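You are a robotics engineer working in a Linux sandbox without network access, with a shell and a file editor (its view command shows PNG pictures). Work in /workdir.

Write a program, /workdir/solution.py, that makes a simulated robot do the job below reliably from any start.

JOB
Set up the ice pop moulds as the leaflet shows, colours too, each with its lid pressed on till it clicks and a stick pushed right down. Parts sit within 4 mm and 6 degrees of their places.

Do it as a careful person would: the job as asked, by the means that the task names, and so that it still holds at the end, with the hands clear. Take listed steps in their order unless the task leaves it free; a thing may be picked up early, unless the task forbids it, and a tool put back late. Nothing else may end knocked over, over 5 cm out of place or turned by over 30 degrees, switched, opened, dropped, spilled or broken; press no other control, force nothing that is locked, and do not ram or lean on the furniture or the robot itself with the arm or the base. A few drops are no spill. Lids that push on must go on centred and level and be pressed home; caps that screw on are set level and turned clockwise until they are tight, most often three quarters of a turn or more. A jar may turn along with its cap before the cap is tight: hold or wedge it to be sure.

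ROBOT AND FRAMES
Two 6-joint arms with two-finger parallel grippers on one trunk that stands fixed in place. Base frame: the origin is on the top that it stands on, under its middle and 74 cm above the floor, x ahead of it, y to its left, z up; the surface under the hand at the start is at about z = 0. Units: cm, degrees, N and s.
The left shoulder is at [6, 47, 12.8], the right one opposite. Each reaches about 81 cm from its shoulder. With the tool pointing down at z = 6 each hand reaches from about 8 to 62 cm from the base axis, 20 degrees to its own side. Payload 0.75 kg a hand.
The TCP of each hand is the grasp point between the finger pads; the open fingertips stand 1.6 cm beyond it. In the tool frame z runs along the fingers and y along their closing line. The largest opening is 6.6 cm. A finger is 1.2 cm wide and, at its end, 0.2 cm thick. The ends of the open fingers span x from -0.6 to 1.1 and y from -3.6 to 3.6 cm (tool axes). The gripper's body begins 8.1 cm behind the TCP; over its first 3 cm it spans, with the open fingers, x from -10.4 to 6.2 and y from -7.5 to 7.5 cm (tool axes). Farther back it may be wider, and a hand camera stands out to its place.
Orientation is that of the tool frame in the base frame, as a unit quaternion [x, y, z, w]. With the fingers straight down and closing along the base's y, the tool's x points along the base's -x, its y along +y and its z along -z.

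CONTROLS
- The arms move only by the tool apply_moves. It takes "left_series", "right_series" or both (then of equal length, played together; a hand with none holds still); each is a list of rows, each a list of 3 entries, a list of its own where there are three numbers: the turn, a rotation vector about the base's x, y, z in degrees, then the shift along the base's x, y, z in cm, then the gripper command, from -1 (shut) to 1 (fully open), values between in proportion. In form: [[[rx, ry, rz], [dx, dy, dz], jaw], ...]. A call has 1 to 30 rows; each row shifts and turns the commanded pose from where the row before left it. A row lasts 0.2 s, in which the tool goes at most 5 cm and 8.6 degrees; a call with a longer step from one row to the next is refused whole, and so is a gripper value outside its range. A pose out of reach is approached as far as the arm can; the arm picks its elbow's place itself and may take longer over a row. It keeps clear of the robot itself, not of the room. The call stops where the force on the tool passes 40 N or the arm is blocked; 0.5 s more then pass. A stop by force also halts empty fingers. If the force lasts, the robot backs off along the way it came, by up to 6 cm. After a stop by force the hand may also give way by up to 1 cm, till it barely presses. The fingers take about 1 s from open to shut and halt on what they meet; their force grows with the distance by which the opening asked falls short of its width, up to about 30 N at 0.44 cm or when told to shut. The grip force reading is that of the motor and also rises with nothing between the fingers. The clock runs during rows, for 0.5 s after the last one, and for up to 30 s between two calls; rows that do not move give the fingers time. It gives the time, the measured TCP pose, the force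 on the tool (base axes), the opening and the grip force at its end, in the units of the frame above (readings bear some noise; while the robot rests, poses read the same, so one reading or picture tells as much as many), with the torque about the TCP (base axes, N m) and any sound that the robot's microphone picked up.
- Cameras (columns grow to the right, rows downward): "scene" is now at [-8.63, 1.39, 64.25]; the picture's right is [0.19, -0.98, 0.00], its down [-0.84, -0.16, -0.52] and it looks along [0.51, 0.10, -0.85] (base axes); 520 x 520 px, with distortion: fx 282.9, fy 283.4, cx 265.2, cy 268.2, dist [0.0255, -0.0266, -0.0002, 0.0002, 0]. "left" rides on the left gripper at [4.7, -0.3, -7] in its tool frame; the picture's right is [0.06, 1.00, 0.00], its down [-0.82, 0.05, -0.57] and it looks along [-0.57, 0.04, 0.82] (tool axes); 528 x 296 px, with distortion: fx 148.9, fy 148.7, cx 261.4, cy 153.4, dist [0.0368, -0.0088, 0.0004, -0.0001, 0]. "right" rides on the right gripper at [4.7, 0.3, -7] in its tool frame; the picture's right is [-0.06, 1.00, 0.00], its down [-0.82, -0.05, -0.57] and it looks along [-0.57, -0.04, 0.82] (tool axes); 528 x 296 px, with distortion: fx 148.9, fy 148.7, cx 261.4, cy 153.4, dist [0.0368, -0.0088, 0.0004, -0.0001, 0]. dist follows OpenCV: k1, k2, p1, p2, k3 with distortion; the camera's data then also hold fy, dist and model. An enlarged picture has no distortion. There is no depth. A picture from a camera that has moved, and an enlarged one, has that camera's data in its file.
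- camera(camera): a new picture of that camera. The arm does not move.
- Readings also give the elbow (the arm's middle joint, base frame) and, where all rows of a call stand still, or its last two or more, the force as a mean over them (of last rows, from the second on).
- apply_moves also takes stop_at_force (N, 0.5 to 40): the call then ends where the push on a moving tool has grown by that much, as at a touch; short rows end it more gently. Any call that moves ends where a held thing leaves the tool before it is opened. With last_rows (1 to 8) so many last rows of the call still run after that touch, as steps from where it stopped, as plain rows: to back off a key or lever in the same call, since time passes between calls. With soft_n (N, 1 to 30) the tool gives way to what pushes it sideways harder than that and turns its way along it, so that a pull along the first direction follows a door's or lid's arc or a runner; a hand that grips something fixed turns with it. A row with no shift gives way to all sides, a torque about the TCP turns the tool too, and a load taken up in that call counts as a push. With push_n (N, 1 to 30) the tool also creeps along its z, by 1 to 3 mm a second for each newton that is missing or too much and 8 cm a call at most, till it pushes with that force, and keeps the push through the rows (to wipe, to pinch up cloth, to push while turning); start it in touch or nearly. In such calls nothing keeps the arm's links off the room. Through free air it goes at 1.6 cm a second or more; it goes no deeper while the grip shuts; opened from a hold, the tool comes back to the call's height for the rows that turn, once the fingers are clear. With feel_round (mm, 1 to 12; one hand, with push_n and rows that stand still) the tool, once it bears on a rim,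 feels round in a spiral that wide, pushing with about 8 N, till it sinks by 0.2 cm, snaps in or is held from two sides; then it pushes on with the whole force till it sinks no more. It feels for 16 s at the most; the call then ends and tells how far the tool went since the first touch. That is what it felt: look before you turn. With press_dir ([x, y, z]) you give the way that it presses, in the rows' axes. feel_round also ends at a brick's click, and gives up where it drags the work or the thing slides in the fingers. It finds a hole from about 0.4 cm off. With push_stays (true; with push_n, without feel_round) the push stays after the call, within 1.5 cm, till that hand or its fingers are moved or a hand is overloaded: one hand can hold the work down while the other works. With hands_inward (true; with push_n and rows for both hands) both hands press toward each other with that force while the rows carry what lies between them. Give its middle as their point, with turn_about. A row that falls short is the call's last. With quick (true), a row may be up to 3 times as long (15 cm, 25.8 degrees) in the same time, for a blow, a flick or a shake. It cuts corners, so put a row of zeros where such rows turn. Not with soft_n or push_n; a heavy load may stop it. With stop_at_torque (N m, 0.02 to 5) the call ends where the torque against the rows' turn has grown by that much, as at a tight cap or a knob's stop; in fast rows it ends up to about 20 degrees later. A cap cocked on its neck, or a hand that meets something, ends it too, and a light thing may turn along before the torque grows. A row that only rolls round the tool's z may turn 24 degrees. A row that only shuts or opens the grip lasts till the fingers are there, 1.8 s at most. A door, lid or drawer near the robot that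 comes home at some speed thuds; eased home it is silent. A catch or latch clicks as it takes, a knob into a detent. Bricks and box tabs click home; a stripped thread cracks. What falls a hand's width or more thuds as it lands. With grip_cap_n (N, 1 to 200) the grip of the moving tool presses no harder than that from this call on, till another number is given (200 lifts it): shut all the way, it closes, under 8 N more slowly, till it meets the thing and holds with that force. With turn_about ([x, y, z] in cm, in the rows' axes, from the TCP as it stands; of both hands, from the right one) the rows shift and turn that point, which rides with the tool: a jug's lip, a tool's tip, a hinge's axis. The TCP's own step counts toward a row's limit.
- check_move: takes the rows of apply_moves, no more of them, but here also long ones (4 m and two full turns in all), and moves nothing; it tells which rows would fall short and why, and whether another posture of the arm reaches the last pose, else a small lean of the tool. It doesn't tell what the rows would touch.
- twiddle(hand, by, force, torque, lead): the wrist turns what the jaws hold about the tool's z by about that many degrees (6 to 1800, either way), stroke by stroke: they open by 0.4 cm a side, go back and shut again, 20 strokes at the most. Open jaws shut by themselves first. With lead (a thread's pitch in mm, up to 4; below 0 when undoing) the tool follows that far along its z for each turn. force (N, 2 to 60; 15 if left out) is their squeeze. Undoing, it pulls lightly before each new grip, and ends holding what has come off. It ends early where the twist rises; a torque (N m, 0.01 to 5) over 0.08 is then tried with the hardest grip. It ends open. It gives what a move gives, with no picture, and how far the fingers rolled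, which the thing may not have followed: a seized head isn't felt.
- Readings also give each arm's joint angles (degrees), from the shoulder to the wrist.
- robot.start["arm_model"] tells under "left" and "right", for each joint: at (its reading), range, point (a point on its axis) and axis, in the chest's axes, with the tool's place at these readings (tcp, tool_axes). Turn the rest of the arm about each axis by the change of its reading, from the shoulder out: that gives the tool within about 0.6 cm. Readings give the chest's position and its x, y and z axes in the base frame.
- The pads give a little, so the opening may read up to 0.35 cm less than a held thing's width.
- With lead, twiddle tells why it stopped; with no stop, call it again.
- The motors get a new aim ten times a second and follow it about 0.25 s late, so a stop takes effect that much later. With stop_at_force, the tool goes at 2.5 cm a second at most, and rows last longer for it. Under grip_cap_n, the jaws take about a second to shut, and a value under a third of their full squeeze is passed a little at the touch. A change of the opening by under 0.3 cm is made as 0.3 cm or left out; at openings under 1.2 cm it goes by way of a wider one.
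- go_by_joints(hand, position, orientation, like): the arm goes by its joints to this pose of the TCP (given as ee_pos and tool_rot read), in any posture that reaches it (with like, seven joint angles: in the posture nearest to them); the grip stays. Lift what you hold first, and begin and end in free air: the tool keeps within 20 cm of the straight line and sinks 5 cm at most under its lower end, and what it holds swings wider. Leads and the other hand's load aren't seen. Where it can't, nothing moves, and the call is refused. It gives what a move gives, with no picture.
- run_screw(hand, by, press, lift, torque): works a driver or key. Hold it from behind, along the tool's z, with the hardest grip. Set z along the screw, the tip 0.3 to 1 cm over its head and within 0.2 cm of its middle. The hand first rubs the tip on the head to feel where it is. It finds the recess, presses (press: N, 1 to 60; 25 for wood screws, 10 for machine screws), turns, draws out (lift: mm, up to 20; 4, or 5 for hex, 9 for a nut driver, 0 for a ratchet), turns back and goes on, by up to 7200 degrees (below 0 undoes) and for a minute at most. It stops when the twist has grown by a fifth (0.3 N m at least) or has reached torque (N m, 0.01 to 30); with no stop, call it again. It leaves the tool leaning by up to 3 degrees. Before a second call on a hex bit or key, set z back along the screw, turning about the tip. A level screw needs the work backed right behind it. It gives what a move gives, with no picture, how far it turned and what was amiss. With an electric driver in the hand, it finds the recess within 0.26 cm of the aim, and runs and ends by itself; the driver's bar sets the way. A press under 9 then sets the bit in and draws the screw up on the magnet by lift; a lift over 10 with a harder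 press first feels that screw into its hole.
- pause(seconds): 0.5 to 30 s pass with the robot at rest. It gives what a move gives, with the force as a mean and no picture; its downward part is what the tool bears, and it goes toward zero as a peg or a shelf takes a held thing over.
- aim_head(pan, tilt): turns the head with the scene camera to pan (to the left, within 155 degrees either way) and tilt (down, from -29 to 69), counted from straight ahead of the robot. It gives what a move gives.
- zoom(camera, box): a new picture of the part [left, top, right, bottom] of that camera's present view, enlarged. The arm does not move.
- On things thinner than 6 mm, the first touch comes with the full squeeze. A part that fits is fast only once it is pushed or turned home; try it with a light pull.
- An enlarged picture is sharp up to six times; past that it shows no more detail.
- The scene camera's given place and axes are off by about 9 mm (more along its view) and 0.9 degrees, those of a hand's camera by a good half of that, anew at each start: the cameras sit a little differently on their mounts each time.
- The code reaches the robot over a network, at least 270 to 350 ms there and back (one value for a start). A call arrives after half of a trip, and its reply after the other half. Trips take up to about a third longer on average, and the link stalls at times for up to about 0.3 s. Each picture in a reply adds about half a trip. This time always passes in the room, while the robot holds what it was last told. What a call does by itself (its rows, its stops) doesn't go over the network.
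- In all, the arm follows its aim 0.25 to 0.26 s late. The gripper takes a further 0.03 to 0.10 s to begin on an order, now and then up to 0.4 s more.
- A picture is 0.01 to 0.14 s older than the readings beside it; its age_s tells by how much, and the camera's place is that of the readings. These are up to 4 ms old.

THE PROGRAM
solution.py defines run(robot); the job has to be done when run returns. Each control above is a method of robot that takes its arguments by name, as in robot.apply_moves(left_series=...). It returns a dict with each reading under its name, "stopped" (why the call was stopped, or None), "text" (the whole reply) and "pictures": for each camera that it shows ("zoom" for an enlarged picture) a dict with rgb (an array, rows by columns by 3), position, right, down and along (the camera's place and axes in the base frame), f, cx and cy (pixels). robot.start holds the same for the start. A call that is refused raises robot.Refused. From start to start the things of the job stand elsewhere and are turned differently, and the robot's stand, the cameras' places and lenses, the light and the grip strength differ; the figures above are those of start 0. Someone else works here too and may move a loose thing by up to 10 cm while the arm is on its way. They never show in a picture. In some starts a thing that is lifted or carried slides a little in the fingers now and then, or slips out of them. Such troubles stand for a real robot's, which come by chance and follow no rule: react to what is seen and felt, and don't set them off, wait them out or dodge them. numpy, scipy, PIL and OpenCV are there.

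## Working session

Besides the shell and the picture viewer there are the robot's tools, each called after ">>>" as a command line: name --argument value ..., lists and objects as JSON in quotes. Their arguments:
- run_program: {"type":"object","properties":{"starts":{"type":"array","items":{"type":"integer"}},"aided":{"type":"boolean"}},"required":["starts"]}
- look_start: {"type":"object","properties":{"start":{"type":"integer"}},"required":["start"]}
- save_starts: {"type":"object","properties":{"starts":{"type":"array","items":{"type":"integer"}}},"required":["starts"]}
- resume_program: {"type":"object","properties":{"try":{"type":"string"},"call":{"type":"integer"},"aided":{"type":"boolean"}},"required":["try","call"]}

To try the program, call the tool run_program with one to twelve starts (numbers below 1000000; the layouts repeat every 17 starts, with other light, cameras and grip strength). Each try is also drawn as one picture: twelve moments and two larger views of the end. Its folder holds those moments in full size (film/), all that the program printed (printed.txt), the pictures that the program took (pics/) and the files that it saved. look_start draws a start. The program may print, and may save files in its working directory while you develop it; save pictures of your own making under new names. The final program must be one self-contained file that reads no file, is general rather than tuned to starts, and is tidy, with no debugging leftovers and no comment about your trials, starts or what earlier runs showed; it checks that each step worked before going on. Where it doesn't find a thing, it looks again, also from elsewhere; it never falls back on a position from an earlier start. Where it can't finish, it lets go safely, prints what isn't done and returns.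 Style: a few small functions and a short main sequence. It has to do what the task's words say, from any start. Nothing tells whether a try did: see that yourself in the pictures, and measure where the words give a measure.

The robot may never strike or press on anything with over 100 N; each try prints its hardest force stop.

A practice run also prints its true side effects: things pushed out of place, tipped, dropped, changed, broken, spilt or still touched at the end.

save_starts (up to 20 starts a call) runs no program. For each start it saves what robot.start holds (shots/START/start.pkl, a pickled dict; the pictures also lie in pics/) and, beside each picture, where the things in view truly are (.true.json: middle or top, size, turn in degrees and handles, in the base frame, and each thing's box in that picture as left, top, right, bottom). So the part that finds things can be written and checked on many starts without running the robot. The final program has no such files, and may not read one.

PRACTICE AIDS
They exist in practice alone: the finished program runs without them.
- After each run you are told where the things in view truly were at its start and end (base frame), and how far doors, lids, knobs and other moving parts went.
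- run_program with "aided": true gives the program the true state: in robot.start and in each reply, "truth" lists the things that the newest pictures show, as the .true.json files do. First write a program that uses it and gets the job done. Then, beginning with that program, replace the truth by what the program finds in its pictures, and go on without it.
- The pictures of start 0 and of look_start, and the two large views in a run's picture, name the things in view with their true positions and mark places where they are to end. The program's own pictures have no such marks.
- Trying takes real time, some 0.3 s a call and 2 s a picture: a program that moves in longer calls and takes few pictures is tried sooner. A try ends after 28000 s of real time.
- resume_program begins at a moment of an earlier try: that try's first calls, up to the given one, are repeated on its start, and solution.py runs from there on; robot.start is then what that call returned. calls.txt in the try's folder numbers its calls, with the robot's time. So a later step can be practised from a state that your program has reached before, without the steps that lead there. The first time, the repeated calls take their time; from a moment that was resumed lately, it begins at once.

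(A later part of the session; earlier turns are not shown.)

```bash
cd /workdir; cat src/f_travel.py src/g_plan.py
```

```text
# ---------------------------------------------------------------- room to move

def balls(arm, q, opening):
    """Centres and radii of balls that fill the hand and the forearm; the fingers come first."""
    y = opening / 2
    rods = [[(0.45 * i, j * (y + 0.25), 1.35, 0.25), (1.2 * i, j * (y + 1.9), -6, 1.9)] for i in (-1, 1) for j in (-1, 1)]
    rods += [[(0, -5.2, -10, 2.9), (0, 5.2, -10, 2.9)], [(0, 0, -11, 3), (-7.3, 0, -11, 3.7)],
             [(2, 0, -9.5, 1.5), (*arm.mount[:3, 3] + [0.3, 0, -0.4], 1.7)], [(0, 0, -12, 3.2), (0, 0, -HAND, 4.5)]]
    _, elbow, wrist, tool = arm.links(q + arm.errors[:6])
    rods.append([(0, 0, -HAND, 5), (*put(inv(tool), elbow[:3, 3]), 4)])
    spheres = np.concatenate([np.linspace(*rod, 7) for rod in rods])
    return put(arm.tool(q), spheres[:, :3]), spheres[:, 3]


def distances(points, obstacles, table=True):
    """How far each point is from the nearest obstacle or the table."""
    nearest = points[:, 2] if table else np.inf
    for part in obstacles:
        local, boxes = put(inv(part.T @ part.shape.frame), points), part.shape.boxes[:, :, None]
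        beyond = np.maximum(boxes[:, 0] - local, local - boxes[:, 1])
        nearest = np.minimum(nearest, (norm(np.maximum(beyond, 0), axis=2) + np.minimum(beyond.max(2), 0)).min(0))
    return nearest


def apart(first, second):
    """The least room between two sets of balls."""
    return (norm(first[0][:, None] - second[0], axis=2) - first[1][:, None] - second[1]).min()


def clearance(cell, arm, path, ignore=(), opening=None, finger_bonus=0.0):
    """The least room round the arm at each posture of the path."""
    centres, radii = zip(*[balls(arm, q, opening or arm.opening) for q in path])
    obstacles = [p for p in cell.parts + cell.fixtures if p not in ignore and p is not arm.held]
    room = distances(np.concatenate(centres), obstacles).reshape(len(path), -1) - radii
    room[:, :28] += finger_bonus
    return room.min(1)


def load_clearance(cell, arm, path):
    """The least room round the held part along the path."""
    if not arm.held:
        return np.full(len(path), np.inf)
    low, high = arm.held.shape.corners.min(0), arm.held.shape.corners.max(0)
    grid = np.stack(np.meshgrid(*[np.linspace(a, b, int((b - a) / 3) + 2) for a, b in zip(low, high)]), -1)
    points = np.concatenate([put(arm.tool(q) @ arm.grip, grid.reshape(-1, 3)) for q in path])
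    obstacles = [p for p in cell.parts + cell.fixtures if p is not arm.held]
    return distances(points, obstacles).reshape(len(path), -1).min(1)


def raised(arm, q, height, out):
    """The posture in which the hand and its load are over the height, and no farther out than given."""
    T = arm.tool(q)
    low = min(T[2, 3] - 2, put(T @ arm.grip, arm.held.shape.corners)[:, 2].min() if arm.held else np.inf)
    radial = (T[:3, 3] - arm.shoulder)[:2]
    inward = -unit(radial) * max(norm(radial) - out, 0)
    return np.clip(arm.solve(shift(*inward, max(height - low, 0)) @ T), *LIMITS)


def leeway(cell, arm, path):
    """By how much the arm and its load keep clearer of everything than is asked along the path, and the least room."""
    room = np.minimum(clearance(cell, arm, path), load_clearance(cell, arm, path))
    if not arm.other.parked:
        other = balls(arm.other, arm.other.q, arm.other.reading("grip_width"))
        room = np.minimum(room, [apart(balls(arm, q, arm.opening), other) for q in path])
    places = np.array([arm.tool(q)[:3, 3] for q in path])
    asked = np.minimum(*[room[end] - 0.2 + 0.3 * norm(places - places[end], axis=1) for end in (0, -1)])
    return (room - np.minimum(asked, 3)).min(), room.min()


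def travel(cell, arm, goal):
    """Takes the arm to the joint angles by the lowest and shortest clear way; the other arm is parked if it is idle."""
    if goal is not PARKED and not arm.other.held:
        park(cell, arm.other)
    start, options = arm.q, []
    for height, out in itertools.product((0, 11, 16, 22, 30), (90, 44, 32)):
        stops = [start, raised(arm, start, height, 90), raised(arm, start, height, out),
                 raised(arm, goal, height, out), raised(arm, goal, height, 90), goal]
        path = [q for a, b in zip(stops, stops[1:]) if abs(a - b).max() > 0.01 for q in between(a, b, 3)] or [goal]
        options.append((*leeway(cell, arm, path), path))
        if options[-1][0] >= 0:
            break
    _, least, path = max(options, key=lambda option: option[0])
    if least < -0.3:
        raise Trouble("no clear way for the arm")
    arm.follow(path[:-1][::2] + [goal])


def park(cell, arm):
    """Takes the arm out of the way; a load stays over the table."""
    if not arm.parked:
        travel(cell, arm, np.r_[10, PARKED[1:]] if arm.held else PARKED)


def pointing(position, yaw, lean=0):
    """A tool pose: fingers down, leaning toward the yaw, with the camera on the near and lower side."""
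    return shift(*position) @ turn("z", yaw) @ turn("y", 180 - lean)


# ---------------------------------------------------------------- first look and calibration

def clear_view(cell):
    """Swings both arms out of the picture, drawn in and high over what is not known yet."""
    for arm in cell.arms:
        folded = np.r_[arm.q[0], PARKED[1:]]
        arm.follow(between(arm.q, folded, 5) + between(folded, PARKED, 6))


def locate_eye(cell, arm, view, spread):
    """The hand camera's pose and its weight, from the parts that it sees; None where they do not fit."""
    marks = [p for p in cell.parts if p.kind in ("holder", "mould", "lid")]
    guesses = np.random.default_rng(0).normal(size=(25 if spread else 4, 6)) * [0, 0, 0, 4, 4, 3] * (spread or 0.5)
    expected = view.T
    for guess in [np.zeros(6), *guesses]:
        view.T = expected @ twist(guess)
        found = fit([view], marks, view.T, [1.5, 1.5, 1.5, 4, 4, 4], (20, 12, 7, 4, 3), cell.parts)
        if found.share > 0.7 and found.count > 120:
            view.T = inv(found.motion) @ view.T
            return view.T, inv(np.linalg.cholesky(found.spread + np.diag([0.05] * 3 + [0.1] * 3) ** 2))


def calibrate(cell, arm):
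    """Finds the arm's errors by looking at the parts from several postures."""
    sightings, views = [], []

    def misfits(errors):
        arm.errors = errors
        return np.concatenate([errors / ERRORS] + [weight @ untwist(inv(T) @ arm.eye(q)) for q, T, weight in sightings])

    for out, waist, yaw, lean in [(40, 55, 0, 0), (40, 55, 60, 0), (44, 50, 0, 30), (44, 50, -55, 20), (40, 45, -70, -15),
                                  (28, 35, 0, -15), (28, 50, 70, 15), (34, 65, 20, 25), (44, 65, -30, 0)]:
        place = put(shift(*arm.shoulder[:2]) @ turn("z", arm.side * waist), [out, 0, 19])
        goal = arm.solve(pointing(place, arm.side * (waist + yaw), lean))
        if clearance(cell, arm, [goal]).min() < 4:
            continue
        travel(cell, arm, goal)
        views.append(arm.look())
        seen = locate_eye(cell, arm, views[-1], not sightings)
        if seen:
            sightings.append((arm.seen_from, *seen))
            arm.errors = least_squares(misfits, arm.errors, loss="soft_l1").x
    print(arm.name, len(sightings), arm.errors, misfits(arm.errors)[18:].std())
    if len(sightings) < 5:
        raise Trouble(f"the {arm.name} hand's camera does not make out the parts")
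    view, fingers = views[0], Part("fingers", "black", arm.tool())
    view.T, view.rgb = arm.eye(), 0.6 * np.median([v.rgb for v in views], axis=0)
    track([view], [fingers], [0.3, 0.3, 0.3, 0.2, 0.2, 0.2])
    arm.fingers = shift(*put(inv(arm.tool()), fingers.T[:3, 3]))
    print("   fingers", arm.fingers[:3, 3])
# ---------------------------------------------------------------- choosing a grasp and a route

Hold = collections.namedtuple("Hold", "height widths spare force lean swing")
HOLDS = {"holder": Hold(0.8, (0.8,), 2.7, 200, 15, 4), "mould": Hold(MOULD - 1.7, (2.6, 4.5), 1.6, 12, 0, 4),
         "lid": Hold(1.35, (1.3, 2.2), 1.6, 200, 0, 1.5), "stick": Hold(STICK - 2.3, (0.2, 1.0), 1.6, 200, 0, 2.5)}
CLASPS = {"holder": [], "mould": [(0, 2.26, 2.2, 0.7), (90, 4.17, 2.2, 0.7)],  # turn, width, height, depth
          "lid": [(90, 4.86, PLUG + 0.1, 0.7), (0, 2.98, PLUG + 0.1, 0.4)],
          "stick": [(way, width, height, 0) for height in (5.2, 2.5, 1) for way, width in ((90, 1.0), (0, 0.2))]}
SEATS = {"holder": ("stand", [shift(z=SHOULDER)], 1.1), "mould": ("holder", [shift(*s, FLOOR - SHOULDER) for s in SLOTS], 4.6),
         "lid": ("mould", [shift(z=6.6)], 0.6), "stick": ("lid", [shift(z=-6.25)], 8.4)}
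HALF_TURNS = [np.eye(4), turn("z", 180)]
Grasp = collections.namedtuple("Grasp", "T width cost")
Plan = collections.namedtuple("Plan", "cost arm part grasp seat clasp meeting", defaults=[None] * 6)


class Seat(collections.namedtuple("Seat", "support offset depth")):
    """A place at an offset from its support, or on the table, and how far a part goes down into it."""

    @property
    def T(self):
        return self.support.T @ self.offset if self.support else self.offset

    def moved(self, T):
        return self._replace(offset=self.offset @ T)


def seats(cell, kind):
    """The seats that the assembly has for parts of a kind by now."""
    support, offsets, depth = SEATS[kind]
    return [Seat(part, offset, depth) for part in cell.assembly() if part.kind == support for offset in offsets]


def occupant(cell, kind, seat):
    return next((p for p in cell.all(kind, True) if norm(p.T[:3, 3] - seat.T[:3, 3]) < 2), None)


def grasps(kind):
    """The tool's poses in the part's frame by which it can be brought to a seat, the best first."""
    hold, found = HOLDS[kind], []
    offsets = (0, -1.8) if kind == "holder" else (0,)
    leans = range(-45, 46 if kind == "stick" else 61, 5)  # beyond these the hand's camera misses the seat
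    for (across, width), yaw, lean, x in itertools.product(enumerate(hold.widths), (0, 180), leans, offsets):
        sine = np.sin(np.radians(lean))
        T = turn("z", yaw + 90 * across) @ pointing((x + 0.7 * sine, 0, hold.height + 0.7 * abs(sine)), 0, lean)
        cost = across - x + ((lean - hold.lean) / 25) ** 2 + max(-lean, 0) / 15  # leaning back, the fingers hide the part
        found.append(Grasp(T @ shift(z=-TIP), width, cost))
    return sorted(found, key=lambda grasp: grasp.cost)


def clasps(part):
    """The tool's poses in a fallen part's frame by which it can be picked up, to be passed to the other hand."""
    found = []
    for (i, (way, width, height, depth)), yaw, lean in itertools.product(enumerate(CLASPS[part.kind]), (0, 180), range(0, 360, 15)):
        T = turn("z", yaw + way) @ pointing((0, 0, height), 0, lean) @ shift(z=depth - TIP)
        if T[2, 2] > -0.3:
            found.append(Grasp(T, width, 0.4 * i + 6 * (1 + (part.T @ T)[2, 2])))
    return found


def grasp_pose(part, grasp):
    """The tool's pose for taking the part, with the fingertips no lower than the table."""
    T = part.T @ grasp.T
    tips = put(T, list(itertools.product((-0.6, 0.6), (-grasp.width / 2, grasp.width / 2), [TIP])))
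    return shift(z=max(0, 0.1 - tips[:, 2].min())) @ T


def awkwardness(cell, arm, part, T, opening, rise):
    """The cost of a tool pose that is reached from straight above; infinite where it will not do."""
    ends = [T, shift(z=rise) @ T]
    if abs(T[2, 1]) > 0.45 or T[2, 2] > -0.45 or not all(arm.reaches(end) for end in ends):
        return np.inf
    path = [arm.solve(end) for end in ends]
    room = clearance(cell, arm, path, [part], opening, 0.45).min()
    margin = min(np.minimum(q - LIMITS[0], LIMITS[1] - q).min() for q in path)
    stretch = ramp(min(q[2] for q in path), 45, 25)
    return np.inf if room < 0.4 else 1.5 * ramp(room, 1.0, 0.4) + ramp(margin, 12, 0) + stretch


def lift_of(part):
    return max(4, part.depth + 2)


def cost_of_taking(cell, arm, part, grasp):
    """Parts and grasps that have been tried already count against it."""
    cost = grasp.cost + sum((p is part) + (a is arm and gap(g.T, grasp.T)[1] < 12) for a, p, g in cell.tried)
    return cost + awkwardness(cell, arm, part, grasp_pose(part, grasp), grasp.width + HOLDS[part.kind].spare, lift_of(part))


def cost_of_leaving(cell, arm, seat, grasp):
    return awkwardness(cell, arm, None, seat.T @ grasp.T, grasp.width + 1.4, seat.depth + 2)


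def plan(cell, parts, seat, limit=np.inf):
    """The cheapest arm, part, grasp and way round that bring one of the parts to the seat."""
    best = Plan(limit)
    for grasp, arm, flip in itertools.product(grasps(parts[0].kind), cell.arms, HALF_TURNS):
        if grasp.cost >= best.cost:
            break
        leaving = cost_of_leaving(cell, arm, seat.moved(flip), grasp)
        for part in parts if grasp.cost + leaving < best.cost else ():
            cost = leaving + cost_of_taking(cell, arm, part, grasp)
            if cost < best.cost:
                best = Plan(cost, arm, part, grasp, seat.moved(flip))
    return best if best.arm else Plan(np.inf)


def free_spots(cell, part):
    """Seats on the table with room for the part and a hand, those that suit both arms first."""
    points = np.mgrid[12:50:3, -36:37:3, 9:10].reshape(3, -1).T.astype(float)
    others = [p for p in cell.parts + cell.fixtures if p is not part]
    room = distances(points * [1, 1, 0] + [0, 0, 1], others, table=False) - norm(part.shape.corners[:, :2], axis=1).max()
    far = np.max([norm(points - arm.shoulder, axis=1) for arm in cell.arms], axis=0)
    order = np.argsort(far - 2 * np.minimum(room, 5))
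    return [Seat(None, shift(*points[i, :2]) @ turn("z", 90), 0) for i in order if room[i] > 1.5][:12]


def stopovers(cell, part, seat):
    """Where the part can be left on its way to the seat, to be taken anew."""
    if part.kind != "stick":
        return free_spots(cell, part)
    return [s for s in seats(cell, "stick") if s.support is not seat.support and not occupant(cell, "stick", s)]


def route(cell, parts, seat):
    """The first leg of the best way to the seat for one of the standing parts."""
    best, extra = plan(cell, parts, seat), 3 if parts[0].kind == "stick" else 2
    for stop in stopovers(cell, parts[0], seat):
        second = plan(cell, [Part(parts[0].kind, parts[0].colour, stop.T)], seat, best.cost - extra)
        first = plan(cell, parts, stop, best.cost - extra - second.cost) if second.arm else second
        if first.arm:
            best = first._replace(cost=first.cost + second.cost + extra)
    return best


def meeting(cell, taker, part, grasp, clasp):
    """The part's pose at which the other hand best holds it out to the taker, if there is any."""
    giver, hands, a, b = taker.other, (clasp.T, grasp.T), clasp.T[:3, 2], grasp.T[:3, 2]
    level = Rotation.align_vectors([[0, giver.side, 0], [0, 0, -1]], [unit(a - b), a + b + 1e-3], [100, 1])[0]
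    options = []
    for x, y, yaw, tilt, spin in itertools.product((20, 32, 44), (-16, 0, 16), (-25, 0, 25), (-25, 0, 25), range(0, 360, 30)):
        T = shift(x, y, 24) @ turn("z", yaw) @ turn("x", tilt) @ turn("y", spin) @ pose(level.as_matrix())
        T = T @ shift(*-part.shape.middle)
        postures = np.array([arm.solve(T @ hand) for arm, hand in zip((giver, taker), hands)])
        margin = np.minimum(postures - LIMITS[0] - [0, 0, 30, 0, 12, 0], LIMITS[1] - postures).min()
        if margin > 8:
            options.append((abs(postures[:, 3]).max() / 4 - min(margin, 25), T, postures))
    for _, T, (q, r) in sorted(options, key=lambda option: option[0])[:30]:
        room = min(clearance(cell, giver, [q], [part])[0], clearance(cell, taker, [r], [part])[0]) - 4
        if min(room, apart(balls(giver, q, clasp.width), balls(taker, r, grasp.width + HOLDS[part.kind].spare)) - 0.2) > 0:
            return T


def relay(cell, part, seat):
    """A leg in which one hand picks up a fallen part and passes it to the other, the right way up."""
    picks = [(cost_of_taking(cell, arm, part, clasp), arm, clasp) for arm in cell.arms for clasp in clasps(part)]
    for _, giver, clasp in sorted((pick for pick in picks if pick[0] < np.inf), key=lambda pick: pick[0])[:12]:
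        ways = [(grasp, stop.moved(flip)) for stop in [seat] + stopovers(cell, part, seat)
                for grasp in grasps(part.kind) for flip in HALF_TURNS if grasp.cost < 2.7]
        open_ways = (way for way in ways if cost_of_leaving(cell, giver.other, way[1], way[0]) < 1.6)
        for grasp, stop in itertools.islice(open_ways, 4):
            T = meeting(cell, giver.other, part, grasp, clasp)
            if T is not None:
                return Plan(0, giver.other, part, grasp, stop, clasp, T)
    return Plan(np.inf)


def next_leg(cell, parts, seat):
    """Parts that are astray go first, as they may be in the way."""
    for group in [[p] for p in parts if p.astray] + [[p for p in parts if not p.astray]]:
        leg = route(cell, group, seat) if group and group[0].stands else Plan(np.inf)
        if group and group[0].astray and not leg.arm:
            leg = relay(cell, group[0], seat)
        if leg.arm:
            return leg
    raise Trouble(f"no hand can bring a {parts[0]} to its place")
```

```bash
cd /workdir; cat src/h_hands.py
```

```text
# ---------------------------------------------------------------- taking and letting go

def regard(cell, arm, views=None):
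    """Measures how the held part lies in the fingers; tells whether the pictures show it."""
    part = arm.held
    views = views or [arm.look(corners(part, margin=0.5))]
    tool = arm.tool(arm.seen_from)
    arm.take(part, arm.grasp, arm.grip)
    part.T = tool @ arm.grip
    seen = track(views, [part], [0.3, 0.1, 0.3, 1.3, HOLDS[part.kind].swing, 1], cell.parts, tool)
    seen = seen or track(views, [part], [0.6, 0.15, 0.6, 2, 10, 2], cell.parts, tool, 0.7)
    arm.grip = inv(tool) @ part.T
    return seen


def doubts(arm, part):
    """How far the part may be from where it is thought to be, at a first look and at a second."""
    if part is arm.other.held:
        return [0.6, 0.6, 0.6, 4, 4, 4], [0.2, 0.2, 0.2, 1.5, 1.5, 1.5]
    if part.astray:
        return [0.3, 0.3, 0.2, 1.5, 1.5, 2], [0.15, 0.15, 0.1, 1, 1, 1]
    if part.kind == "stick":
        return [0.3, 0.3, 0.05, 1.5, 1.5, 2], [0.1, 0.1, 0.05, 0.7, 0.7, 1]
    return [0.6, 0.6, 0.2, 0.5, 0.5, 5], [0.2, 0.2, 0.1, 0.5, 0.5, 2]


def approach(cell, arm, part, grasp):
    """Brings the open fingers round the part, looking at it on the way; tells whether they have got there."""
    def before(distance, aside=0):
        goal = grasp_pose(part, grasp)
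        up = part.T[:3, 2] if part is arm.other.held else np.array([0, 0, 1])
        back = goal[:3, 2] / (goal[:3, 2] @ up) if goal[:3, 0] @ up > 0 else up
        return shift(*distance * back) @ goal @ shift(y=aside)

    edge_on = grasp.width < 0.5
    for distance, aside, sigma in zip((4.5, 2.9), (5, 3.5), doubts(arm, part)):
        travel(cell, arm, arm.solve(before(distance, aside * edge_on)))
        view = arm.look(corners(part, margin=3 * sigma[0]))
        if not track([view], [part], sigma, cell.parts, shift(*part.T[:3, 3] if part.stands else part.middle), 0.6):
            return False
    if edge_on:
        arm.settle(before(3.2), 0.2)
    if not arm.advance(before(0.7), 6, 0.5) and gap(arm.tool(), before(0))[0] > 1.1:
        return False
    arm.settle(before(0), 0.15)
    return gap(arm.tool(), before(0))[0] < 0.5


def pick(cell, arm, part, grasp):
    """Takes the part from where it is, or from the other hand."""
    hold, giver = HOLDS[part.kind], arm.other
    cell.tried.append((arm, part, grasp))
    arm.opening = grasp.width + hold.spare
    if approach(cell, arm, part, grasp):
        if part.kind == "stick" and not part.stands and not giver.held and not arm.feel(arm.tool() @ shift(z=0.7), 3, 0.15):
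            arm.ease()
        arm.jaws(0, grip_cap_n=hold.force)
    print("   width", arm.reading("grip_width"), arm.reading("force"), untwist(inv(part.T @ grasp.T) @ arm.tool()))
    if arm.opening or not arm.grips(grasp.width):
        cell.forget(part)
        raise Trouble(f"the fingers did not get hold of the {part}")
    arm.take(part, grasp, inv(arm.tool()) @ part.T)
    part.home = None if giver.held or part.astray or part.kind == "stick" else part.T
    if giver.held:
        release(giver)
        giver.move(giver.tool() @ shift(z=-5))
        park(cell, giver)
    else:
        arm.rise(lift_of(part))
    part.seat, part.astray, part.depth = None, False, 0


def release(arm):
    arm.held = None
    arm.jaws(arm.reading("grip_width") + 1.4)


def set_down(cell, arm, spot):
    part = arm.held
    travel(cell, arm, arm.solve(shift(z=3) @ spot @ inv(arm.grip)))
    regard(cell, arm)
    arm.follow(arm.line(shift(z=1.5) @ spot @ inv(arm.grip)))
    arm.feel(shift(z=0.2) @ spot @ inv(arm.grip), 4, 0.3)
    arm.press(2)
    arm.ease()
    release(arm)
    if part.kind == "stick" or not part.stands:
        cell.forget(part)
    part.T = upright(part.T)
    arm.rise(4)


# ---------------------------------------------------------------- seating a part

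def register(cell, view, seat):
    """Fits the assembly to a picture of the surroundings of the seat; tells whether that shows it."""
    return track([view], cell.assembly(), [0.3, 0.3, 0.15, 0.2, 0.2, 0.8], cell.parts, seat.T, 0.45)


def follow_assembly(cell):
    """Finds the stand again, and what is on it, with the arms out of the picture."""
    for arm in cell.arms:
        park(cell, arm)
    cell.scene()
    for mark in cell.all("holder", True) or cell.all("stand"):
        follow_group(cell, mark, cell.assembly(), 42)


def surroundings(seat):
    return put(seat.T, list(itertools.product((-4.5, 4.5), (-4.5, 4.5), [seat.depth])))


def side_view(cell, part, support):
    """An enlarged picture from the scene camera, lined up with the support; none if it does not show both."""
    view, mark = cell.zoom(cell.overview, corners(part, support, margin=1.5)), support.at(support.T)
    if not track([view], [mark], [0.2, 0.2, 0, 0, 0, 0], [p for p in cell.parts if p is not support], least=0.7):
        return []
    view.T = support.T @ inv(mark.T) @ view.T
    found = fit([view], [part], part.T, [0.3, 0.3, 0.3, 2, 2, 0], (20, 10, 4), cell.parts)
    print("   side", round(found.share, 2), round(found.count))
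    return [view] if found.share > 0.6 and found.count > 30 else []


def compare(cell, arm, seat):
    """Measures the held part and its seat, in the same pictures as far as can be; tells whether the seat shows."""
    part = arm.held
    views = [arm.look(corners(part, margin=0.5) if part.kind == "holder" else np.r_[surroundings(seat), corners(part)])]
    if part.kind != "holder" and not register(cell, views[0], seat):
        return False
    if part.kind == "stick":
        track(views, [seat.support], [0.1, 0.1, 0.03, 0.3, 0.3, 1], cell.parts)
        regard(cell, arm, views + side_view(cell, part, seat.support))
    elif part.kind != "mould" and not regard(cell, arm, views):
        raise Trouble(f"the {part} is not in the fingers as it was")
    return True


def over(arm, seat, height):
    """The tool's pose in which the held part is at a height over its seat."""
    return shift(z=height) @ seat.T @ inv(arm.grip)


def offside(part, seat):
    return untwist(inv(seat.T) @ part.T)


def line_up(cell, arm, seat):
    """Brings the held part just over its seat; tells whether the seat is there."""
    if arm.held.kind == "mould":  # it mirrors the holder, so it is measured beside it
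        beside = np.copysign(10, put(inv(seat.support.T), arm.shoulder)[1]) - seat.offset[1, 3]
        travel(cell, arm, arm.solve(shift(*beside * seat.support.T[:3, 1]) @ over(arm, seat, seat.depth + 4.5)))
        if not regard(cell, arm):
            raise Trouble(f"the {arm.held} is not in the fingers as it was")
    travel(cell, arm, arm.solve(over(arm, seat, seat.depth + 2)))
    for height in (1.1, 0.5):
        if not compare(cell, arm, seat):
            return False
        arm.follow(arm.line(over(arm, seat, seat.depth + height), 0.4))
    for _ in range(3):
        if norm(offside(arm.held, seat)[:2]) > 0.13:
            arm.follow(arm.line(over(arm, seat, seat.depth + 0.4), 0.4))
    print("   over", offside(arm.held, seat))
    return True


def slide_in(cell, arm, seat):
    """Lowers a mould or a stick, gently at first; tells whether it has gone down to the bottom."""
    part = arm.held
    steps = [(seat.depth - 1.5, 4, 0.2)] + [(h, 9, 0.5) for h in np.arange(0.3, seat.depth - 2, 2)[::-1]]
    for height, force, step in steps:
        free = arm.feel(over(arm, seat, height), force, step) or offside(part, seat)[2] < 0.6
        free = free or arm.feel(over(arm, seat, height), force, step)
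        print("   down", height, free, offside(part, seat), arm.reading("force"))
        if not free and offside(part, seat)[2] > seat.depth - 1:
            return False
    for force in (2, 6) if part.kind == "mould" else (10, 22):
        arm.press(force, 8)
        if offside(part, seat)[2] < 0.25:
            break
    arm.ease()
    print("   home", offside(part, seat))
    return offside(part, seat)[2] < 0.4


def drop_on_pins(cell, arm, seat):
    arm.feel(over(arm, seat, 0.3), 5, 0.2)
    if offside(arm.held, seat)[2] > 0.55:
        arm.feel_round(6, 6)
    arm.press(3)
    arm.ease()
    print("   home", offside(arm.held, seat))
    return abs(offside(arm.held, seat)[2]) < 0.55


def snap_on(cell, arm, seat):
    cell.heard = ""
    arm.feel(over(arm, seat, 0.1), 5, 0.2)
    for force in (8, 14, 20, 25, 30, 30):
        arm.press(force)
        print("   press", force, offside(arm.held, seat), arm.reading("force"), cell.heard)
        if "snap" in cell.heard or offside(arm.held, seat)[2] > 0.45:
            break
    arm.ease()
    return "snap" in cell.heard


def inspect(cell, arm, part, seat):
    """Whether the part that was let go sits in its seat."""
    if part.kind == "stick":
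        travel(cell, arm, max((arm.solve(arm.tool() @ shift(y=y)) for y in (-4, 4)), key=lambda q: q[2]))
    view = arm.look(None if part.kind == "holder" else np.r_[surroundings(seat), corners(part)])
    if part.kind != "holder" and not register(cell, view, seat):
        return False
    part.T = seat.T
    seen = track([view], [part], [0.2, 0.2, 0.4 if part.kind == "stick" else 0.1, 1, 1, 2], cell.parts, least=0.65)
    seen = seen or track([view], [part], [0.5, 0.5, 0.6, 4, 4, 4], cell.parts)
    error = offside(part, seat)
    print("   inspect", seen, error)
    if part.kind == "lid":  # its click has been heard
        error *= seen and norm(error[:3]) < 0.5
    elif not seen or error[2] > 0.45 or norm(error[:2]) > 1.2 or norm(error[3:]) > (2.5 if part.kind == "holder" else 5):
        return False
    part.T = seat.T @ upright(twist(error))
    if part.kind == "holder":
        seat.support.T = part.T @ inv(seat.offset)
    return True


def seat_part(cell, arm, seat):
    part = arm.held
    put_in = {"holder": drop_on_pins, "mould": slide_in, "lid": snap_on, "stick": slide_in}[part.kind]
    for nudge in [(0, 0), (0, 0), (0.2, 0), (-0.2, 0), (0, 0.15), (0, -0.15)]:
        found = line_up(cell, arm, seat.moved(shift(*nudge)))
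        if found and put_in(cell, arm, seat.moved(shift(*nudge))):
            break
        arm.rise(seat.depth + 2.5 - offside(part, seat)[2])
        if not found or part.kind == "holder":
            follow_assembly(cell)
    else:
        raise Trouble(f"the {part} does not go into its place")
    release(arm)
    cell.forget(part)
    if part.kind == "lid":
        cell.add(part, seat)
    arm.rise(4)
    if not inspect(cell, arm, part, seat):
        raise Trouble(f"the {part} does not sit in its place")
    cell.add(part, seat)


def carry(cell, leg):
    """Moves a part as planned."""
    print("plan", leg.part, leg.arm.name, round(leg.cost, 2), leg.grasp.width, round(leg.grasp.cost, 2), leg.seat.support)
    if leg.clasp:
        giver = leg.arm.other
        print("   clasp", leg.clasp.width, leg.clasp.cost, giver.solve(leg.meeting @ leg.clasp.T), leg.arm.solve(leg.meeting @ leg.grasp.T))
        pick(cell, giver, leg.part, leg.clasp)
        travel(cell, giver, giver.solve(leg.meeting @ leg.clasp.T))
        regard(cell, giver)
    pick(cell, leg.arm, leg.part, leg.grasp)
    if leg.part.kind == "holder" and not still_there(cell, cell.one("stand")):
        follow_assembly(cell)
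    if leg.seat.support:
        seat_part(cell, leg.arm, leg.seat)
    else:
        set_down(cell, leg.arm, leg.seat.T)
```

```bash
cd /workdir; cat src/i_job.py; cat dev/dbg.py dev/e7.py
```

```text
# ---------------------------------------------------------------- finding what has gone astray

ANY_WAY = Rotation.random(2400, random_state=0).as_matrix()


def close_views(cell, points, margin):
    """Pictures of the points from up to three sides, taken by the nearest hand that gets there."""
    back = max(14, 1.7 * margin)
    for arm in sorted(cell.arms, key=lambda arm: norm(points[0] - arm.shoulder)):
        x, y, _ = points[0] - arm.shoulder
        sides = [(-60, 25), (60, 25), (0, -10), (-60, -25), (60, -25), (0, 25), (-30, 45), (30, 45), (0, 55), (0, -30)]
        poses = [pointing(points[0], np.degrees(np.arctan2(y, x)) + yaw, lean) @ shift(back / 2 - 9, 0, -back) for yaw, lean in sides]
        goals = [arm.solve(T) for T in poses if arm.reaches(T)]
        goals, views = [q for q in goals if clearance(cell, arm, [q], opening=6.6)[0] > 2][:3], []
        for goal in goals if len(goals) > 1 else ():
            arm.opening = 6.6
            travel(cell, arm, goal)
            views.append(arm.look((points[:, None] + margin * np.r_[np.eye(3), -np.eye(3)]).reshape(-1, 3)))
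        if views:
            return views
    return []


def silhouettes(cell, views, guesses, radius):
    """The guesses, each shifted to where the pictures show its silhouette best, the best first."""
    middle = guesses[0].middle
    sums, weights, totals = 0.02 * middle, 0.02 * np.eye(3), 0
    for view in views:
        eye = view.T[:3, 3]
        scores, pixels = scan(view, guesses, radius * view.focal[0] / norm(middle - eye), cell.parts)
        rays = view.rays(pixels)
        across = (np.eye(3) - rays[:, :, None] * rays[:, None]) * ramp(scores, 0, 200)[:, None, None]
        sums, weights, totals = sums + across @ eye, weights + across, totals + scores
    middles = np.linalg.solve(weights, sums[..., None])[..., 0]
    return [centred(guesses[i], middles[i]) for i in np.argsort(-totals)]


def judge(cell, views, part, sigma, reaches):
    """Fits the part to all pictures; gives how much of its outline they then bear out, that share, and the part."""
    part = part.at(fit(views, [part], shift(*part.middle), sigma, reaches, cell.parts).motion @ part.T)
    fits = [fit([view], [part], shift(*part.middle), [0.1] * 3 + [0.7] * 3, (4, 3), cell.parts) for view in views]
    count, visible = sum(f.count for f in fits), sum(f.visible for f in fits)
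    sunk = max(0, -distances(corners(part), [p for p in cell.parts if p.kind == "rack"] * (not part.depth)).min() - 0.3)
    return count * (count / (visible + 1)) ** 2 * np.exp(-sunk), count / (visible + 1), part


def make_out(cell, views, kind, colour, point, radius):
    """The part near the point in whatever pose the pictures show; None if they show none."""
    shape = SHAPES["fallen lid" if kind == "lid" else kind]
    for rotations, within in ((ANY_WAY[:300], radius), (ANY_WAY, 2.5)):
        guesses = silhouettes(cell, views, [centred(Part(kind, colour, pose(R), shape), point) for R in rotations], within)
        point = np.median([p.middle for p in guesses[:5]], axis=0)
    guesses = guesses[:16]
    for seat in seats(cell, kind):
        if not occupant(cell, kind, seat) and norm(put(seat.T, shape.middle)[:2] - point[:2]) < 4:
            guesses += [Part(kind, colour, shift(z=z) @ seat.T, shape, seat.depth) for z in np.arange(0, seat.depth, 1.5)]
    judged = sorted((judge(cell, views, p, [0.5] * 3 + [3 if p.depth else 8] * 3, (14, 9, 5, 4)) for p in guesses), key=lambda j: -j[0])
    turned = [centred(p.at(p.T @ T), p.middle) for *_, p in judged[:3] for T in (np.eye(4), turn("x", 180))]
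    score, share, part = max((judge(cell, views, p, [0.3] * 3 + [4] * 3, (9, 5, 4)) for p in turned), key=lambda j: j[0])
    print("   made out", part, round(score), round(share, 2), part.middle, part.T[:3, 2], part.depth)
    if score < 40 or share < 0.6:
        return None
    if kind == "stick" and part.T[2, 2] < 0:
        part = centred(part.at(part.T @ turn("x", 180)), part.middle)
    if kind == "stick" and not part.stands:  # it rests on a face or on an edge
        part.T = part.T @ turn("z", 45 - (np.degrees(np.arctan2(part.T[2, 0], part.T[2, 1])) + 45) % 90)
    if kind != "stick" and part.T[2, 2] > 0.99 and part.T[2, 3] < 0.3:
        return Part(kind, colour, upright(part.T))
    part.shape, part.astray = SHAPES[kind], True
    return part


def trace(cell, kind, colour, point_at):
    """The part at which a line, given as its point at each height, comes down; looked at from close by."""
    line = np.array([point_at(z) for z in np.arange(14, 0, -0.5)])
    line = line[np.argmax(distances(line, cell.parts) < 2):]
    views = close_views(cell, line, SHAPES[kind].radius + 2)
    return make_out(cell, views, kind, colour, line[0], norm(line[0] - line[-1]) + 3) if views else None


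def examine(cell, whole, kind, colour, pixel, _):
    """The part that shows at the pixel, however it lies and on whatever; or None."""
    return trace(cell, kind, colour, functools.partial(whole.ground, pixel))


def look_below(cell, lost):
    """Looks for a part, if it is missing, under the place where it was last known to be."""
    if any(entry[:2] == (lost.kind, lost.colour) for entry in missing(cell)):
        part = trace(cell, lost.kind, lost.colour, lambda z: [*lost.middle[:2], z])
        cell.parts += [part] if part else []


def find(cell, whole):
    """Looks for what is missing in a picture that has just been taken."""
    for kind, colour, number in sorted(missing(cell), key=lambda entry: entry[0] in HOLDS):
        search(cell, whole, kind, colour, number, examine if kind in HOLDS else identify)
    unpack_row(cell)


def look_around(cell):
    """Searches from elsewhere, with the head turned and with the hands' cameras, for what has not been found."""
    pan, tilt = cell.readings["head pan, tilt"]
    for aside in (30, -30) if missing(cell) else ():
        cell.robot.aim_head(pan=pan + aside, tilt=tilt)
        try:
            find(cell, cell.scene())
        finally:
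            cell.robot.aim_head(pan=pan, tilt=tilt)
            cell.scene()
    for arm, (out, waist) in itertools.product(cell.arms, [(35, 60), (48, 50), (40, 20), (35, 100), (32, -20), (30, -65)]):
        place = put(shift(*arm.shoulder[:2]) @ turn("z", arm.side * waist), [out, 0, 24])
        goal = arm.solve(pointing(place, arm.side * waist, -10))
        if missing(cell) and clearance(cell, arm, [goal]).min() > 4:
            arm.opening = 6.6
            travel(cell, arm, goal)
            find(cell, arm.look())


def follow_rack(cell, rack):
    """Finds the rack again by its sticks; while a stick is missing, any slot is taken to hold one."""
    sticks = {min(RACK_SLOTS, key=lambda x: norm(put(rack.T, [x, 0, 0]) - p.T[:3, 3])): p for p in racked(cell)}
    cell.parts = [p for p in cell.parts if p not in racked(cell)]
    row = sticks and Part("row", "wood", rack.T, row_shape(sticks))
    if row and not still_there(cell, row, 0.7):
        follow_group(cell, row, [rack], 6 * len(sticks) - 6)
    for x in RACK_SLOTS if len(sticks) + len(cell.all("stick")) < 6 else list(sticks):
        cell.parts.append(sticks.get(x, Part("stick", "wood", None)))
        cell.parts[-1].T = rack.T @ shift(x, 0, RACK_FLOOR)


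def take_stock(cell):
    """Follows the stand and the rack, forgets the loose parts that are not where they were, and looks for them."""
    follow_assembly(cell)
    for rack in cell.all("rack") if len(cell.all("stick", True)) < 6 else ():
        follow_rack(cell, rack)
    cell.parts = [p for p in cell.parts if p.kind not in HOLDS or p.seat or still_there(cell, p)]
    find(cell, cell.overview)
    for _, part, _ in cell.tried[-1:]:
        look_below(cell, part)
    look_around(cell)


# ---------------------------------------------------------------- after a mishap

def resting_place(cell, arm):
    """Where the held part is best put down: where it stood, else upright at a free spot, else lying there."""
    part = arm.held
    options = [] if part.home is None else [(0, part.home)]
    ways = [(4, np.eye(4))] * (part.kind != "stick") + [(8, turn("y", a) @ arm.grip) for a in (140, 180, 220)]
    for (cost, way), yaw, spot in itertools.product(ways, range(0, 360, 45), free_spots(cell, part)):
        laid = centred(part.at(turn("z", yaw) @ way), spot.T[:3, 3])
        height = -corners(laid)[:, 2].min()
        options.append((cost + height, shift(z=height) @ laid.T))
    if not options:
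        raise Trouble(f"there is no room to put the {part} down")
    return min(options, key=lambda option: option[0] + awkwardness(cell, arm, None, option[1] @ inv(arm.grip), 0, 4))[1]


def empty_hand(cell, arm):
    """Puts down what the hand still holds, and takes the hand clear."""
    if arm.held:
        arm.rise(3)
        cell.add(arm.held)
        set_down(cell, arm, resting_place(cell, arm))
    elif arm.opening == 0:
        release(arm)
    if arm.other.held and not arm.parked:
        arm.move(arm.tool() @ shift(z=-5))
    elif arm.tool()[2, 3] < 16:
        arm.rise(16 - arm.tool()[2, 3])


def recover(cell):
    for arm in sorted(cell.arms, key=lambda arm: bool(arm.held)):
        empty_hand(cell, arm)
    take_stock(cell)


def persist(step, cell, *arguments):
    """Does a step, starting afresh after each mishap."""
    cell.tried = []
    for attempt in range(10):
        try:
            if attempt:
                recover(cell)
            return step(cell, *arguments)
        except (Trouble, cell.robot.Refused) as trouble:
            print(f"Trying again: {trouble}.")
    raise Trouble("a step has gone wrong too often")


# ---------------------------------------------------------------- the job

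def read_leaflet(cell):
    """The colours of the back row and of the front row, each from left to right."""
    for arm in cell.arms:
        park(cell, arm)
    sheet, rows = cell.one("leaflet").T @ SHEET, []
    for left in (0.5, 10.3):
        x, y = np.meshgrid(np.arange(left, left + 9.5, 0.1), np.arange(0.5, 7.5, 0.1))
        points = put(sheet, np.stack([x, y, 0 * x], -1))
        view = cell.zoom(cell.overview, points.reshape(-1, 3))
        panel = cv2.remap(view.rgb, view.pixels(points).astype(np.float32), None, cv2.INTER_LINEAR)
        strength = (1 - panel.min(2) / (panel.max(2) + 1)) ** 6
        weights = {c: (likeness(panel, c) * strength).sum(0) for c in COLOURS}
        print({c: (round(float(w.sum()), 1), int(gaussian_filter1d(w, 4).argmax())) for c, w in weights.items()})
        if min(w.sum() for w in weights.values()) < 2:
            raise Trouble("the leaflet cannot be read")
        rows.append(sorted(COLOURS, key=lambda c: gaussian_filter1d(weights[c], 4).argmax()))
    return rows


def mount(cell, kind, colour, seat):
    """Fills the seat with a part of that kind and colour."""
    parts = [p for p in cell.all(kind, False) if p.colour == colour]
    for _ in range(4):
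        if occupant(cell, kind, seat):
            return
        if not parts:
            raise Trouble(f"no {colour} {kind} is to be seen")
        leg = next_leg(cell, parts, seat)
        carry(cell, leg)
        parts = [leg.part]
    raise Trouble(f"the {colour} {kind} gets no nearer to its place")


def mount_all(cell, kind, colours, places, arm):
    """Fills the seats, those farthest from the arm first."""
    for colour, seat in sorted(zip(colours, places), key=lambda pair: -norm(pair[1].T[:3, 3] - arm.shoulder)):
        persist(mount, cell, kind, colour, seat)


def assemble(cell, rows):
    left, right = cell.arms
    persist(mount, cell, "holder", "blue", *seats(cell, "holder"))
    slots = seats(cell, "mould")[::-1 if cell.one("holder").T[1, 0] > 0 else 1]
    mount_all(cell, "mould", rows[0], slots[:3], left)
    mount_all(cell, "mould", rows[1], slots[3:], left)
    mount_all(cell, "lid", ["white"] * 6, seats(cell, "lid"), right)
    mount_all(cell, "stick", ["wood"] * 6, seats(cell, "stick"), right)


def review(cell):
    """Looks the work over with the hands clear; tells whether all sticks are still in it."""
    take_stock(cell)
    gone = [p for p in cell.all("stick", True) if not still_there(cell, p)]
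    for stick in gone:
        cell.forget(stick)
    return not gone


def prepare(cell):
    """Finds the parts, calibrates the arms and gives the colours that the leaflet asks for."""
    clear_view(cell)
    survey(cell)
    for arm in cell.arms[::-1]:
        persist(calibrate, cell, arm)
    if missing(cell):
        persist(take_stock, cell)
    cell.one("stand")
    return persist(read_leaflet, cell)


def withdraw(cell):
    """Lets go, takes the hands clear and says what is not done."""
    for step, arm in itertools.product((empty_hand, park), cell.arms):
        with contextlib.suppress(Trouble, cell.robot.Refused):
            step(cell, arm)
    wanted = {"holder": 1, "mould": 6, "lid": 6, "stick": 6}
    left = [f"{n - len(cell.all(kind, True))} of {n} {kind}s" for kind, n in wanted.items() if len(cell.all(kind, True)) < n]
    print(f"Not done: {', '.join(left)}." if left else "Done: six moulds stand in the holder with lids and sticks.")


def run(robot):
    cell = Cell(robot)
    try:
        rows = prepare(cell)
        for _ in range(2):
            assemble(cell, rows)
            if review(cell):
                break
    except (Trouble, robot.Refused) as trouble:
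        print(f"Giving up: {trouble}.")
    finally:
        withdraw(cell)
# ---------------------------------------------------------------- development only
import pickle, time, os
np.set_printoptions(precision=2, suppress=True, linewidth=200)
class Spy:
    def __init__(s, robot):
        s.r, s.start, s.Refused, s.log, s.tag, s.state, s.n = robot, robot.start, robot.Refused, [], '', robot.start, 0; s.moves=[]
    def __getattr__(s, name):
        def call(**kw):
            z = getattr(s.r, name)(**kw); s.n += 1
            if 'time' in z: s.state = z
            if name=='apply_moves' and ('heard' in z['text'] or z['stopped']): print('   !! c',s.n,(z['stopped'] or '')[:110],z.get('heard'))
            if name=='apply_moves':
                a='left' if 'left_series' in kw else 'right'; s.moves.append(dict(n=s.n,arm=a,opt={k:v for k,v in kw.items() if 'series' not in k},rows=len(kw[a+'_series']),sum=np.sum([r[1] for r in kw[a+'_series']],0),stopped=z['stopped'],heard=z.get('heard'),truth=z.get('truth'),**{k:z[a+'_'+k] for k in ('ee_pos','force','grip_width','joint angles')}))
            if z.get('truth'): s.truth = z['truth']
            if name in ('camera', 'zoom'):
                s.log.append(dict(n=s.n, tag=s.tag, cam=kw['camera'], box=kw.get('box'), pic=list(z['pictures'].values())[0], truth=z.get('truth'),
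                    state={k: v for k, v in s.state.items() if k not in ('pictures', 'text', 'truth', 'arm_model')}))
            return z
        return call
    def save(s): pickle.dump(s.log, open('log.pkl', 'wb')); pickle.dump(s.moves,open('moves.pkl','wb')); pickle.dump(FITS, open('fits.pkl','wb')); pickle.dump(CK, open('ck.pkl','wb'))
def draw(view, parts, others=(), sc=1, col=(0,255,255)):
    im = cv2.resize(np.clip(view.rgb,0,255).astype(np.uint8), None, fx=sc, fy=sc, interpolation=cv2.INTER_CUBIC)
    for p in parts:
        for x, y in outline(view, p, others, 150)[1]:
            cv2.circle(im, (int(round(((x+.5)*sc-.5)*16)), int(round(((y+.5)*sc-.5)*16))), 10, col, -1, cv2.LINE_AA, 4)
    return im
def draw_fit(view, parts, others=(), sc=1, reach=5, im=None):
    if im is None: im = cv2.resize(np.clip(view.rgb,0,255).astype(np.uint8), None, fx=sc, fy=sc, interpolation=cv2.INTER_CUBIC)
    def dot(p,c): cv2.circle(im, (int(round(((p[0]+.5)*sc-.5)*16)), int(round(((p[1]+.5)*sc-.5)*16))), 14, c, -1, cv2.LINE_AA, 4)
    for p in parts:
        P,u,d=outline(view,p,others,140)
        if not len(P): continue
        o,w,fr=find_edges(view,u,d,p.colour,reach); w=(w*(abs(o)<1.6)).max(1)
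        for i in range(len(u)): dot(u[i],(0,255,255) if w[i]>.7 else (255,255,255) if w[i]>.3 else (255,0,255) if fr[i] else (90,90,90))
    return im
def crop(im,view,parts,sc,size):
    u=np.concatenate([view.pixels(put(p.T,p.shape.corners)) for p in parts]); c=(u.min(0)+u.max(0))/2*sc
    return cv2.getRectSubPix(im,(size,size),(float(c[0]),float(c[1])))
FITS={}
_init=View.__init__
def _vinit(v,picture,gains,camera=None):
    _init(v,picture,gains,camera); v.gains=gains; v.n=DBG['robot'].n if DBG['robot'] else 0
View.__init__=_vinit
_fit=fit; DBG=dict(on=False,n=0,tag='',robot=None)
_track=track
def track(views,parts,sigma,others=(),pivot=None,least=.55):
    before=[p.T.copy() for p in parts]; pv=(parts[0].T if pivot is None else pivot).copy(); shares=[]
    global fit
    def spy(*a,**k):
        r=_fit(*a,**k); shares.append((r.share if r.count>=20 else 0,r.count)); return r
    fit=spy
    try: ok=_track(views,parts,sigma,others,pivot,least)
    finally: fit=_fit
    if DBG['robot']:
        x=untwist(inv(pv)@parts[0].T@inv(before[0])@pv); oth=[o for o in others if o not in parts]; sh,n=max(shares); DBG['n']+=1
        ims=[draw_fit(v,parts,oth+list(parts),1) for v in views]; ims=[cv2.resize(i,None,fx=296/i.shape[0],fy=296/i.shape[0],interpolation=cv2.INTER_AREA) for i in ims]; im=np.hstack(ims)
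        cv2.putText(im,f"{DBG['n']} c{DBG['robot'].n} {parts[0].kind} {sh:.2f} {n:.0f}",(3,14),0,.5,(255,255,0),1); cv2.imwrite(f"f{DBG['n']:03d}.jpg",im[:,:,::-1],[1,88])
        d=lambda p,T=None:(p.kind,p.colour,(p.T if T is None else T).copy())
        FITS[DBG['n']]=dict(views=[(v.n,v.T.copy(),v.gains) for v in views],parts=[d(p,T) for p,T in zip(parts,before)],pivot=pv,sigma=sigma,others=[d(o) for o in oth],share=sh,count=n,ok=ok,least=least,tag=DBG['robot'].tag)
        print(f"   fit#{DBG['n']} c{DBG['robot'].n} {parts[0].kind}x{len(parts)} {'ok' if ok else 'FAILED'} {sh:.2f} n {n:.0f} tries {len(shares)}",x)
    return ok
def start_debug(robot):
    robot=Spy(robot); DBG['robot']=robot; return robot
def tell_truth(robot,kind,near=None):
    ts=[t for t in getattr(robot,'truth',[]) if kind in t['name']]
    if near is not None: ts=sorted(ts,key=lambda t:norm(np.array(t['centre'])-near))[:1]
    for t in ts: print('   TRUTH',t['name'],t['centre'],t['yaw'],t.get('tilt'))
_print=print; _dbg=[]; CK={}
def print(*a,**k):
    if DBG['robot'] is None: return _print(*a,**k)
    if not _dbg: _dbg.append(open('dbg.txt','w'))
    _print(*a,file=_dbg[0],flush=True,**k)
    if a and isinstance(a[0],str) and a[0].startswith(('Trying','TROUBLE','Giving','Not done','Done')): _print(f"c{DBG['robot'].n}",*a)
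def checkpoint(cell):
    ix=lambda p: None if p is None or p not in cell.parts else cell.parts.index(p)
    return dict(parts=[(p.kind,p.colour,p.T.copy(),p.shape is SHAPES['covered'],p.seat and (ix(p.seat.support),p.seat.offset,p.seat.depth),p.depth,p.astray) for p in cell.parts],
        arms=[{k:copy.deepcopy(getattr(a,k)) for k in ('shoulder','mount','errors','play','opening','aim','fingers','seen_from')} for a in cell.arms],
        lens=[dict(size=a.lens.size,focal=a.lens.focal,centre=a.lens.centre,dist=a.lens.dist) for a in cell.arms],
        gains=cell.gains,scene_error=cell.scene_error,overview={k:getattr(cell.overview,k) for k in ('size','focal','centre','dist','T','read','camera')},rows=DBG.get('rows'))
def restore(robot,ck):
    cell=Cell.__new__(Cell); cell.robot,cell.readings,cell.heard,cell.tried=robot,robot.start,'',[]
    cell.gains,cell.scene_error=ck['gains'],ck['scene_error']; cell.overview=View.__new__(View); cell.overview.__dict__.update(ck['overview'])
    cell.parts=[Part(*p[:3]) for p in ck['parts']]
    for p,c in zip(cell.parts,ck['parts']):
        if c[3]: p.shape=SHAPES['covered']
        if c[4]: p.seat=Seat(cell.parts[c[4][0]],*c[4][1:])
        p.depth=c[5] if len(c)>5 else 0; p.astray=len(c)>6 and c[6]
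    cell.arms=[]
    for name,d,l in zip(('left','right'),ck['arms'],ck['lens']):
        a=Arm.__new__(Arm); a.__dict__.update(d); a.cell,a.name,a.side,a.held,a.grip,a.grasp=cell,name,1 if name=='right' else -1,None,None,None
        a.lens=View.__new__(View); a.lens.__dict__.update(l,camera=name); cell.arms.append(a)
    cell.fixtures=[Part("pole","black",np.eye(4))]+[Part("foot","black",shift(*arm.shoulder[:2])) for arm in cell.arms]
    DBG['rows']=ck['rows']; return cell
_carry=carry
def carry(cell,leg):
    r=DBG['robot']
    if r: r.tag=leg.part.kind; print('CARRY',leg.part,'c',r.n,'t',cell.readings['time']); CK[r.n]=checkpoint(cell)
    return _carry(cell,leg)
_recover=recover
def recover(cell,*a):
    r=DBG['robot']; DBG['rec']=DBG.get('rec',0)+1; r.tag='recover'
    for n in ('left','right'): cell.picture(n)
    if DBG['rec']>DBG.get('maxrec',14): raise KeyboardInterrupt
    try: _recover(cell,*a)
    finally:
        cv2.imwrite(f"stock{DBG['rec']}.jpg",draw(cell.overview,cell.parts,cell.parts,2)[:,:,::-1]); print('   stock',dict(collections.Counter(p.kind for p in cell.parts)),'missing',missing(cell))

_make_out=make_out; MADE=[]
def make_out(cell,views,kind,colour,point,radius):
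    r=DBG['robot']; t=time.process_time(); p=_make_out(cell,views,kind,colour,point,radius)
    if r:
        MADE.append(dict(views=[(v.n,v.T.copy(),v.gains) for v in views],kind=kind,colour=colour,point=point,radius=radius,ck=checkpoint(cell),found=p and p.T.copy()))
        pickle.dump(MADE,open('made.pkl','wb'))
        ims=[cv2.resize(draw_fit(v,[p] if p else [],cell.parts,1),None,fx=296/v.rgb.shape[0],fy=296/v.rgb.shape[0]) for v in views]; im=np.hstack(ims)
        cv2.putText(im,f"m{len(MADE)} c{r.n} {kind}",(3,14),0,.5,(255,255,0),1); cv2.imwrite(f"m{len(MADE):02d}.jpg",im[:,:,::-1],[1,88])
        print('   MADE',len(MADE),'c',r.n,p and (p.middle,p.T[:3,2],round(heading(p.T)),p.astray,p.depth),'cpu',round(time.process_time()-t,1)); tell_truth(r,{'stick':'pop stick','mould':colour}.get(kind,kind),p.middle if p else point)
    return p
BLOB=None
_prepare=prepare; _survey=survey; _calibrate=calibrate; _run=run; _Cell=Cell
def survey(cell):
    r=DBG['robot']
    if r: r.tag='survey'
    _survey(cell)
    if r:
        for p in cell.parts: print(p,p.T[:3,3],round(heading(p.T),1))
        cv2.imwrite('survey.png',draw(cell.overview,cell.parts,cell.parts,2)[:,:,::-1]); r.tag='cal'
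def prepare(cell):
    if BLOB: return DBG['rows']
    DBG['rows']=_prepare(cell); print(DBG['rows']); return DBG['rows']
def run(robot):
    global Cell
    robot=start_debug(robot); t0=time.process_time()
    if BLOB:
        import base64; cell=restore(robot,pickle.loads(base64.b64decode(BLOB))); Cell=lambda robot: cell
    try: _run(robot)
    except KeyboardInterrupt: print('TROUBLE too many recoveries')
    except Exception:
        import traceback; print('TROUBLE',traceback.format_exc())
    finally: print('cpu',time.process_time()-t0); robot.save()
```

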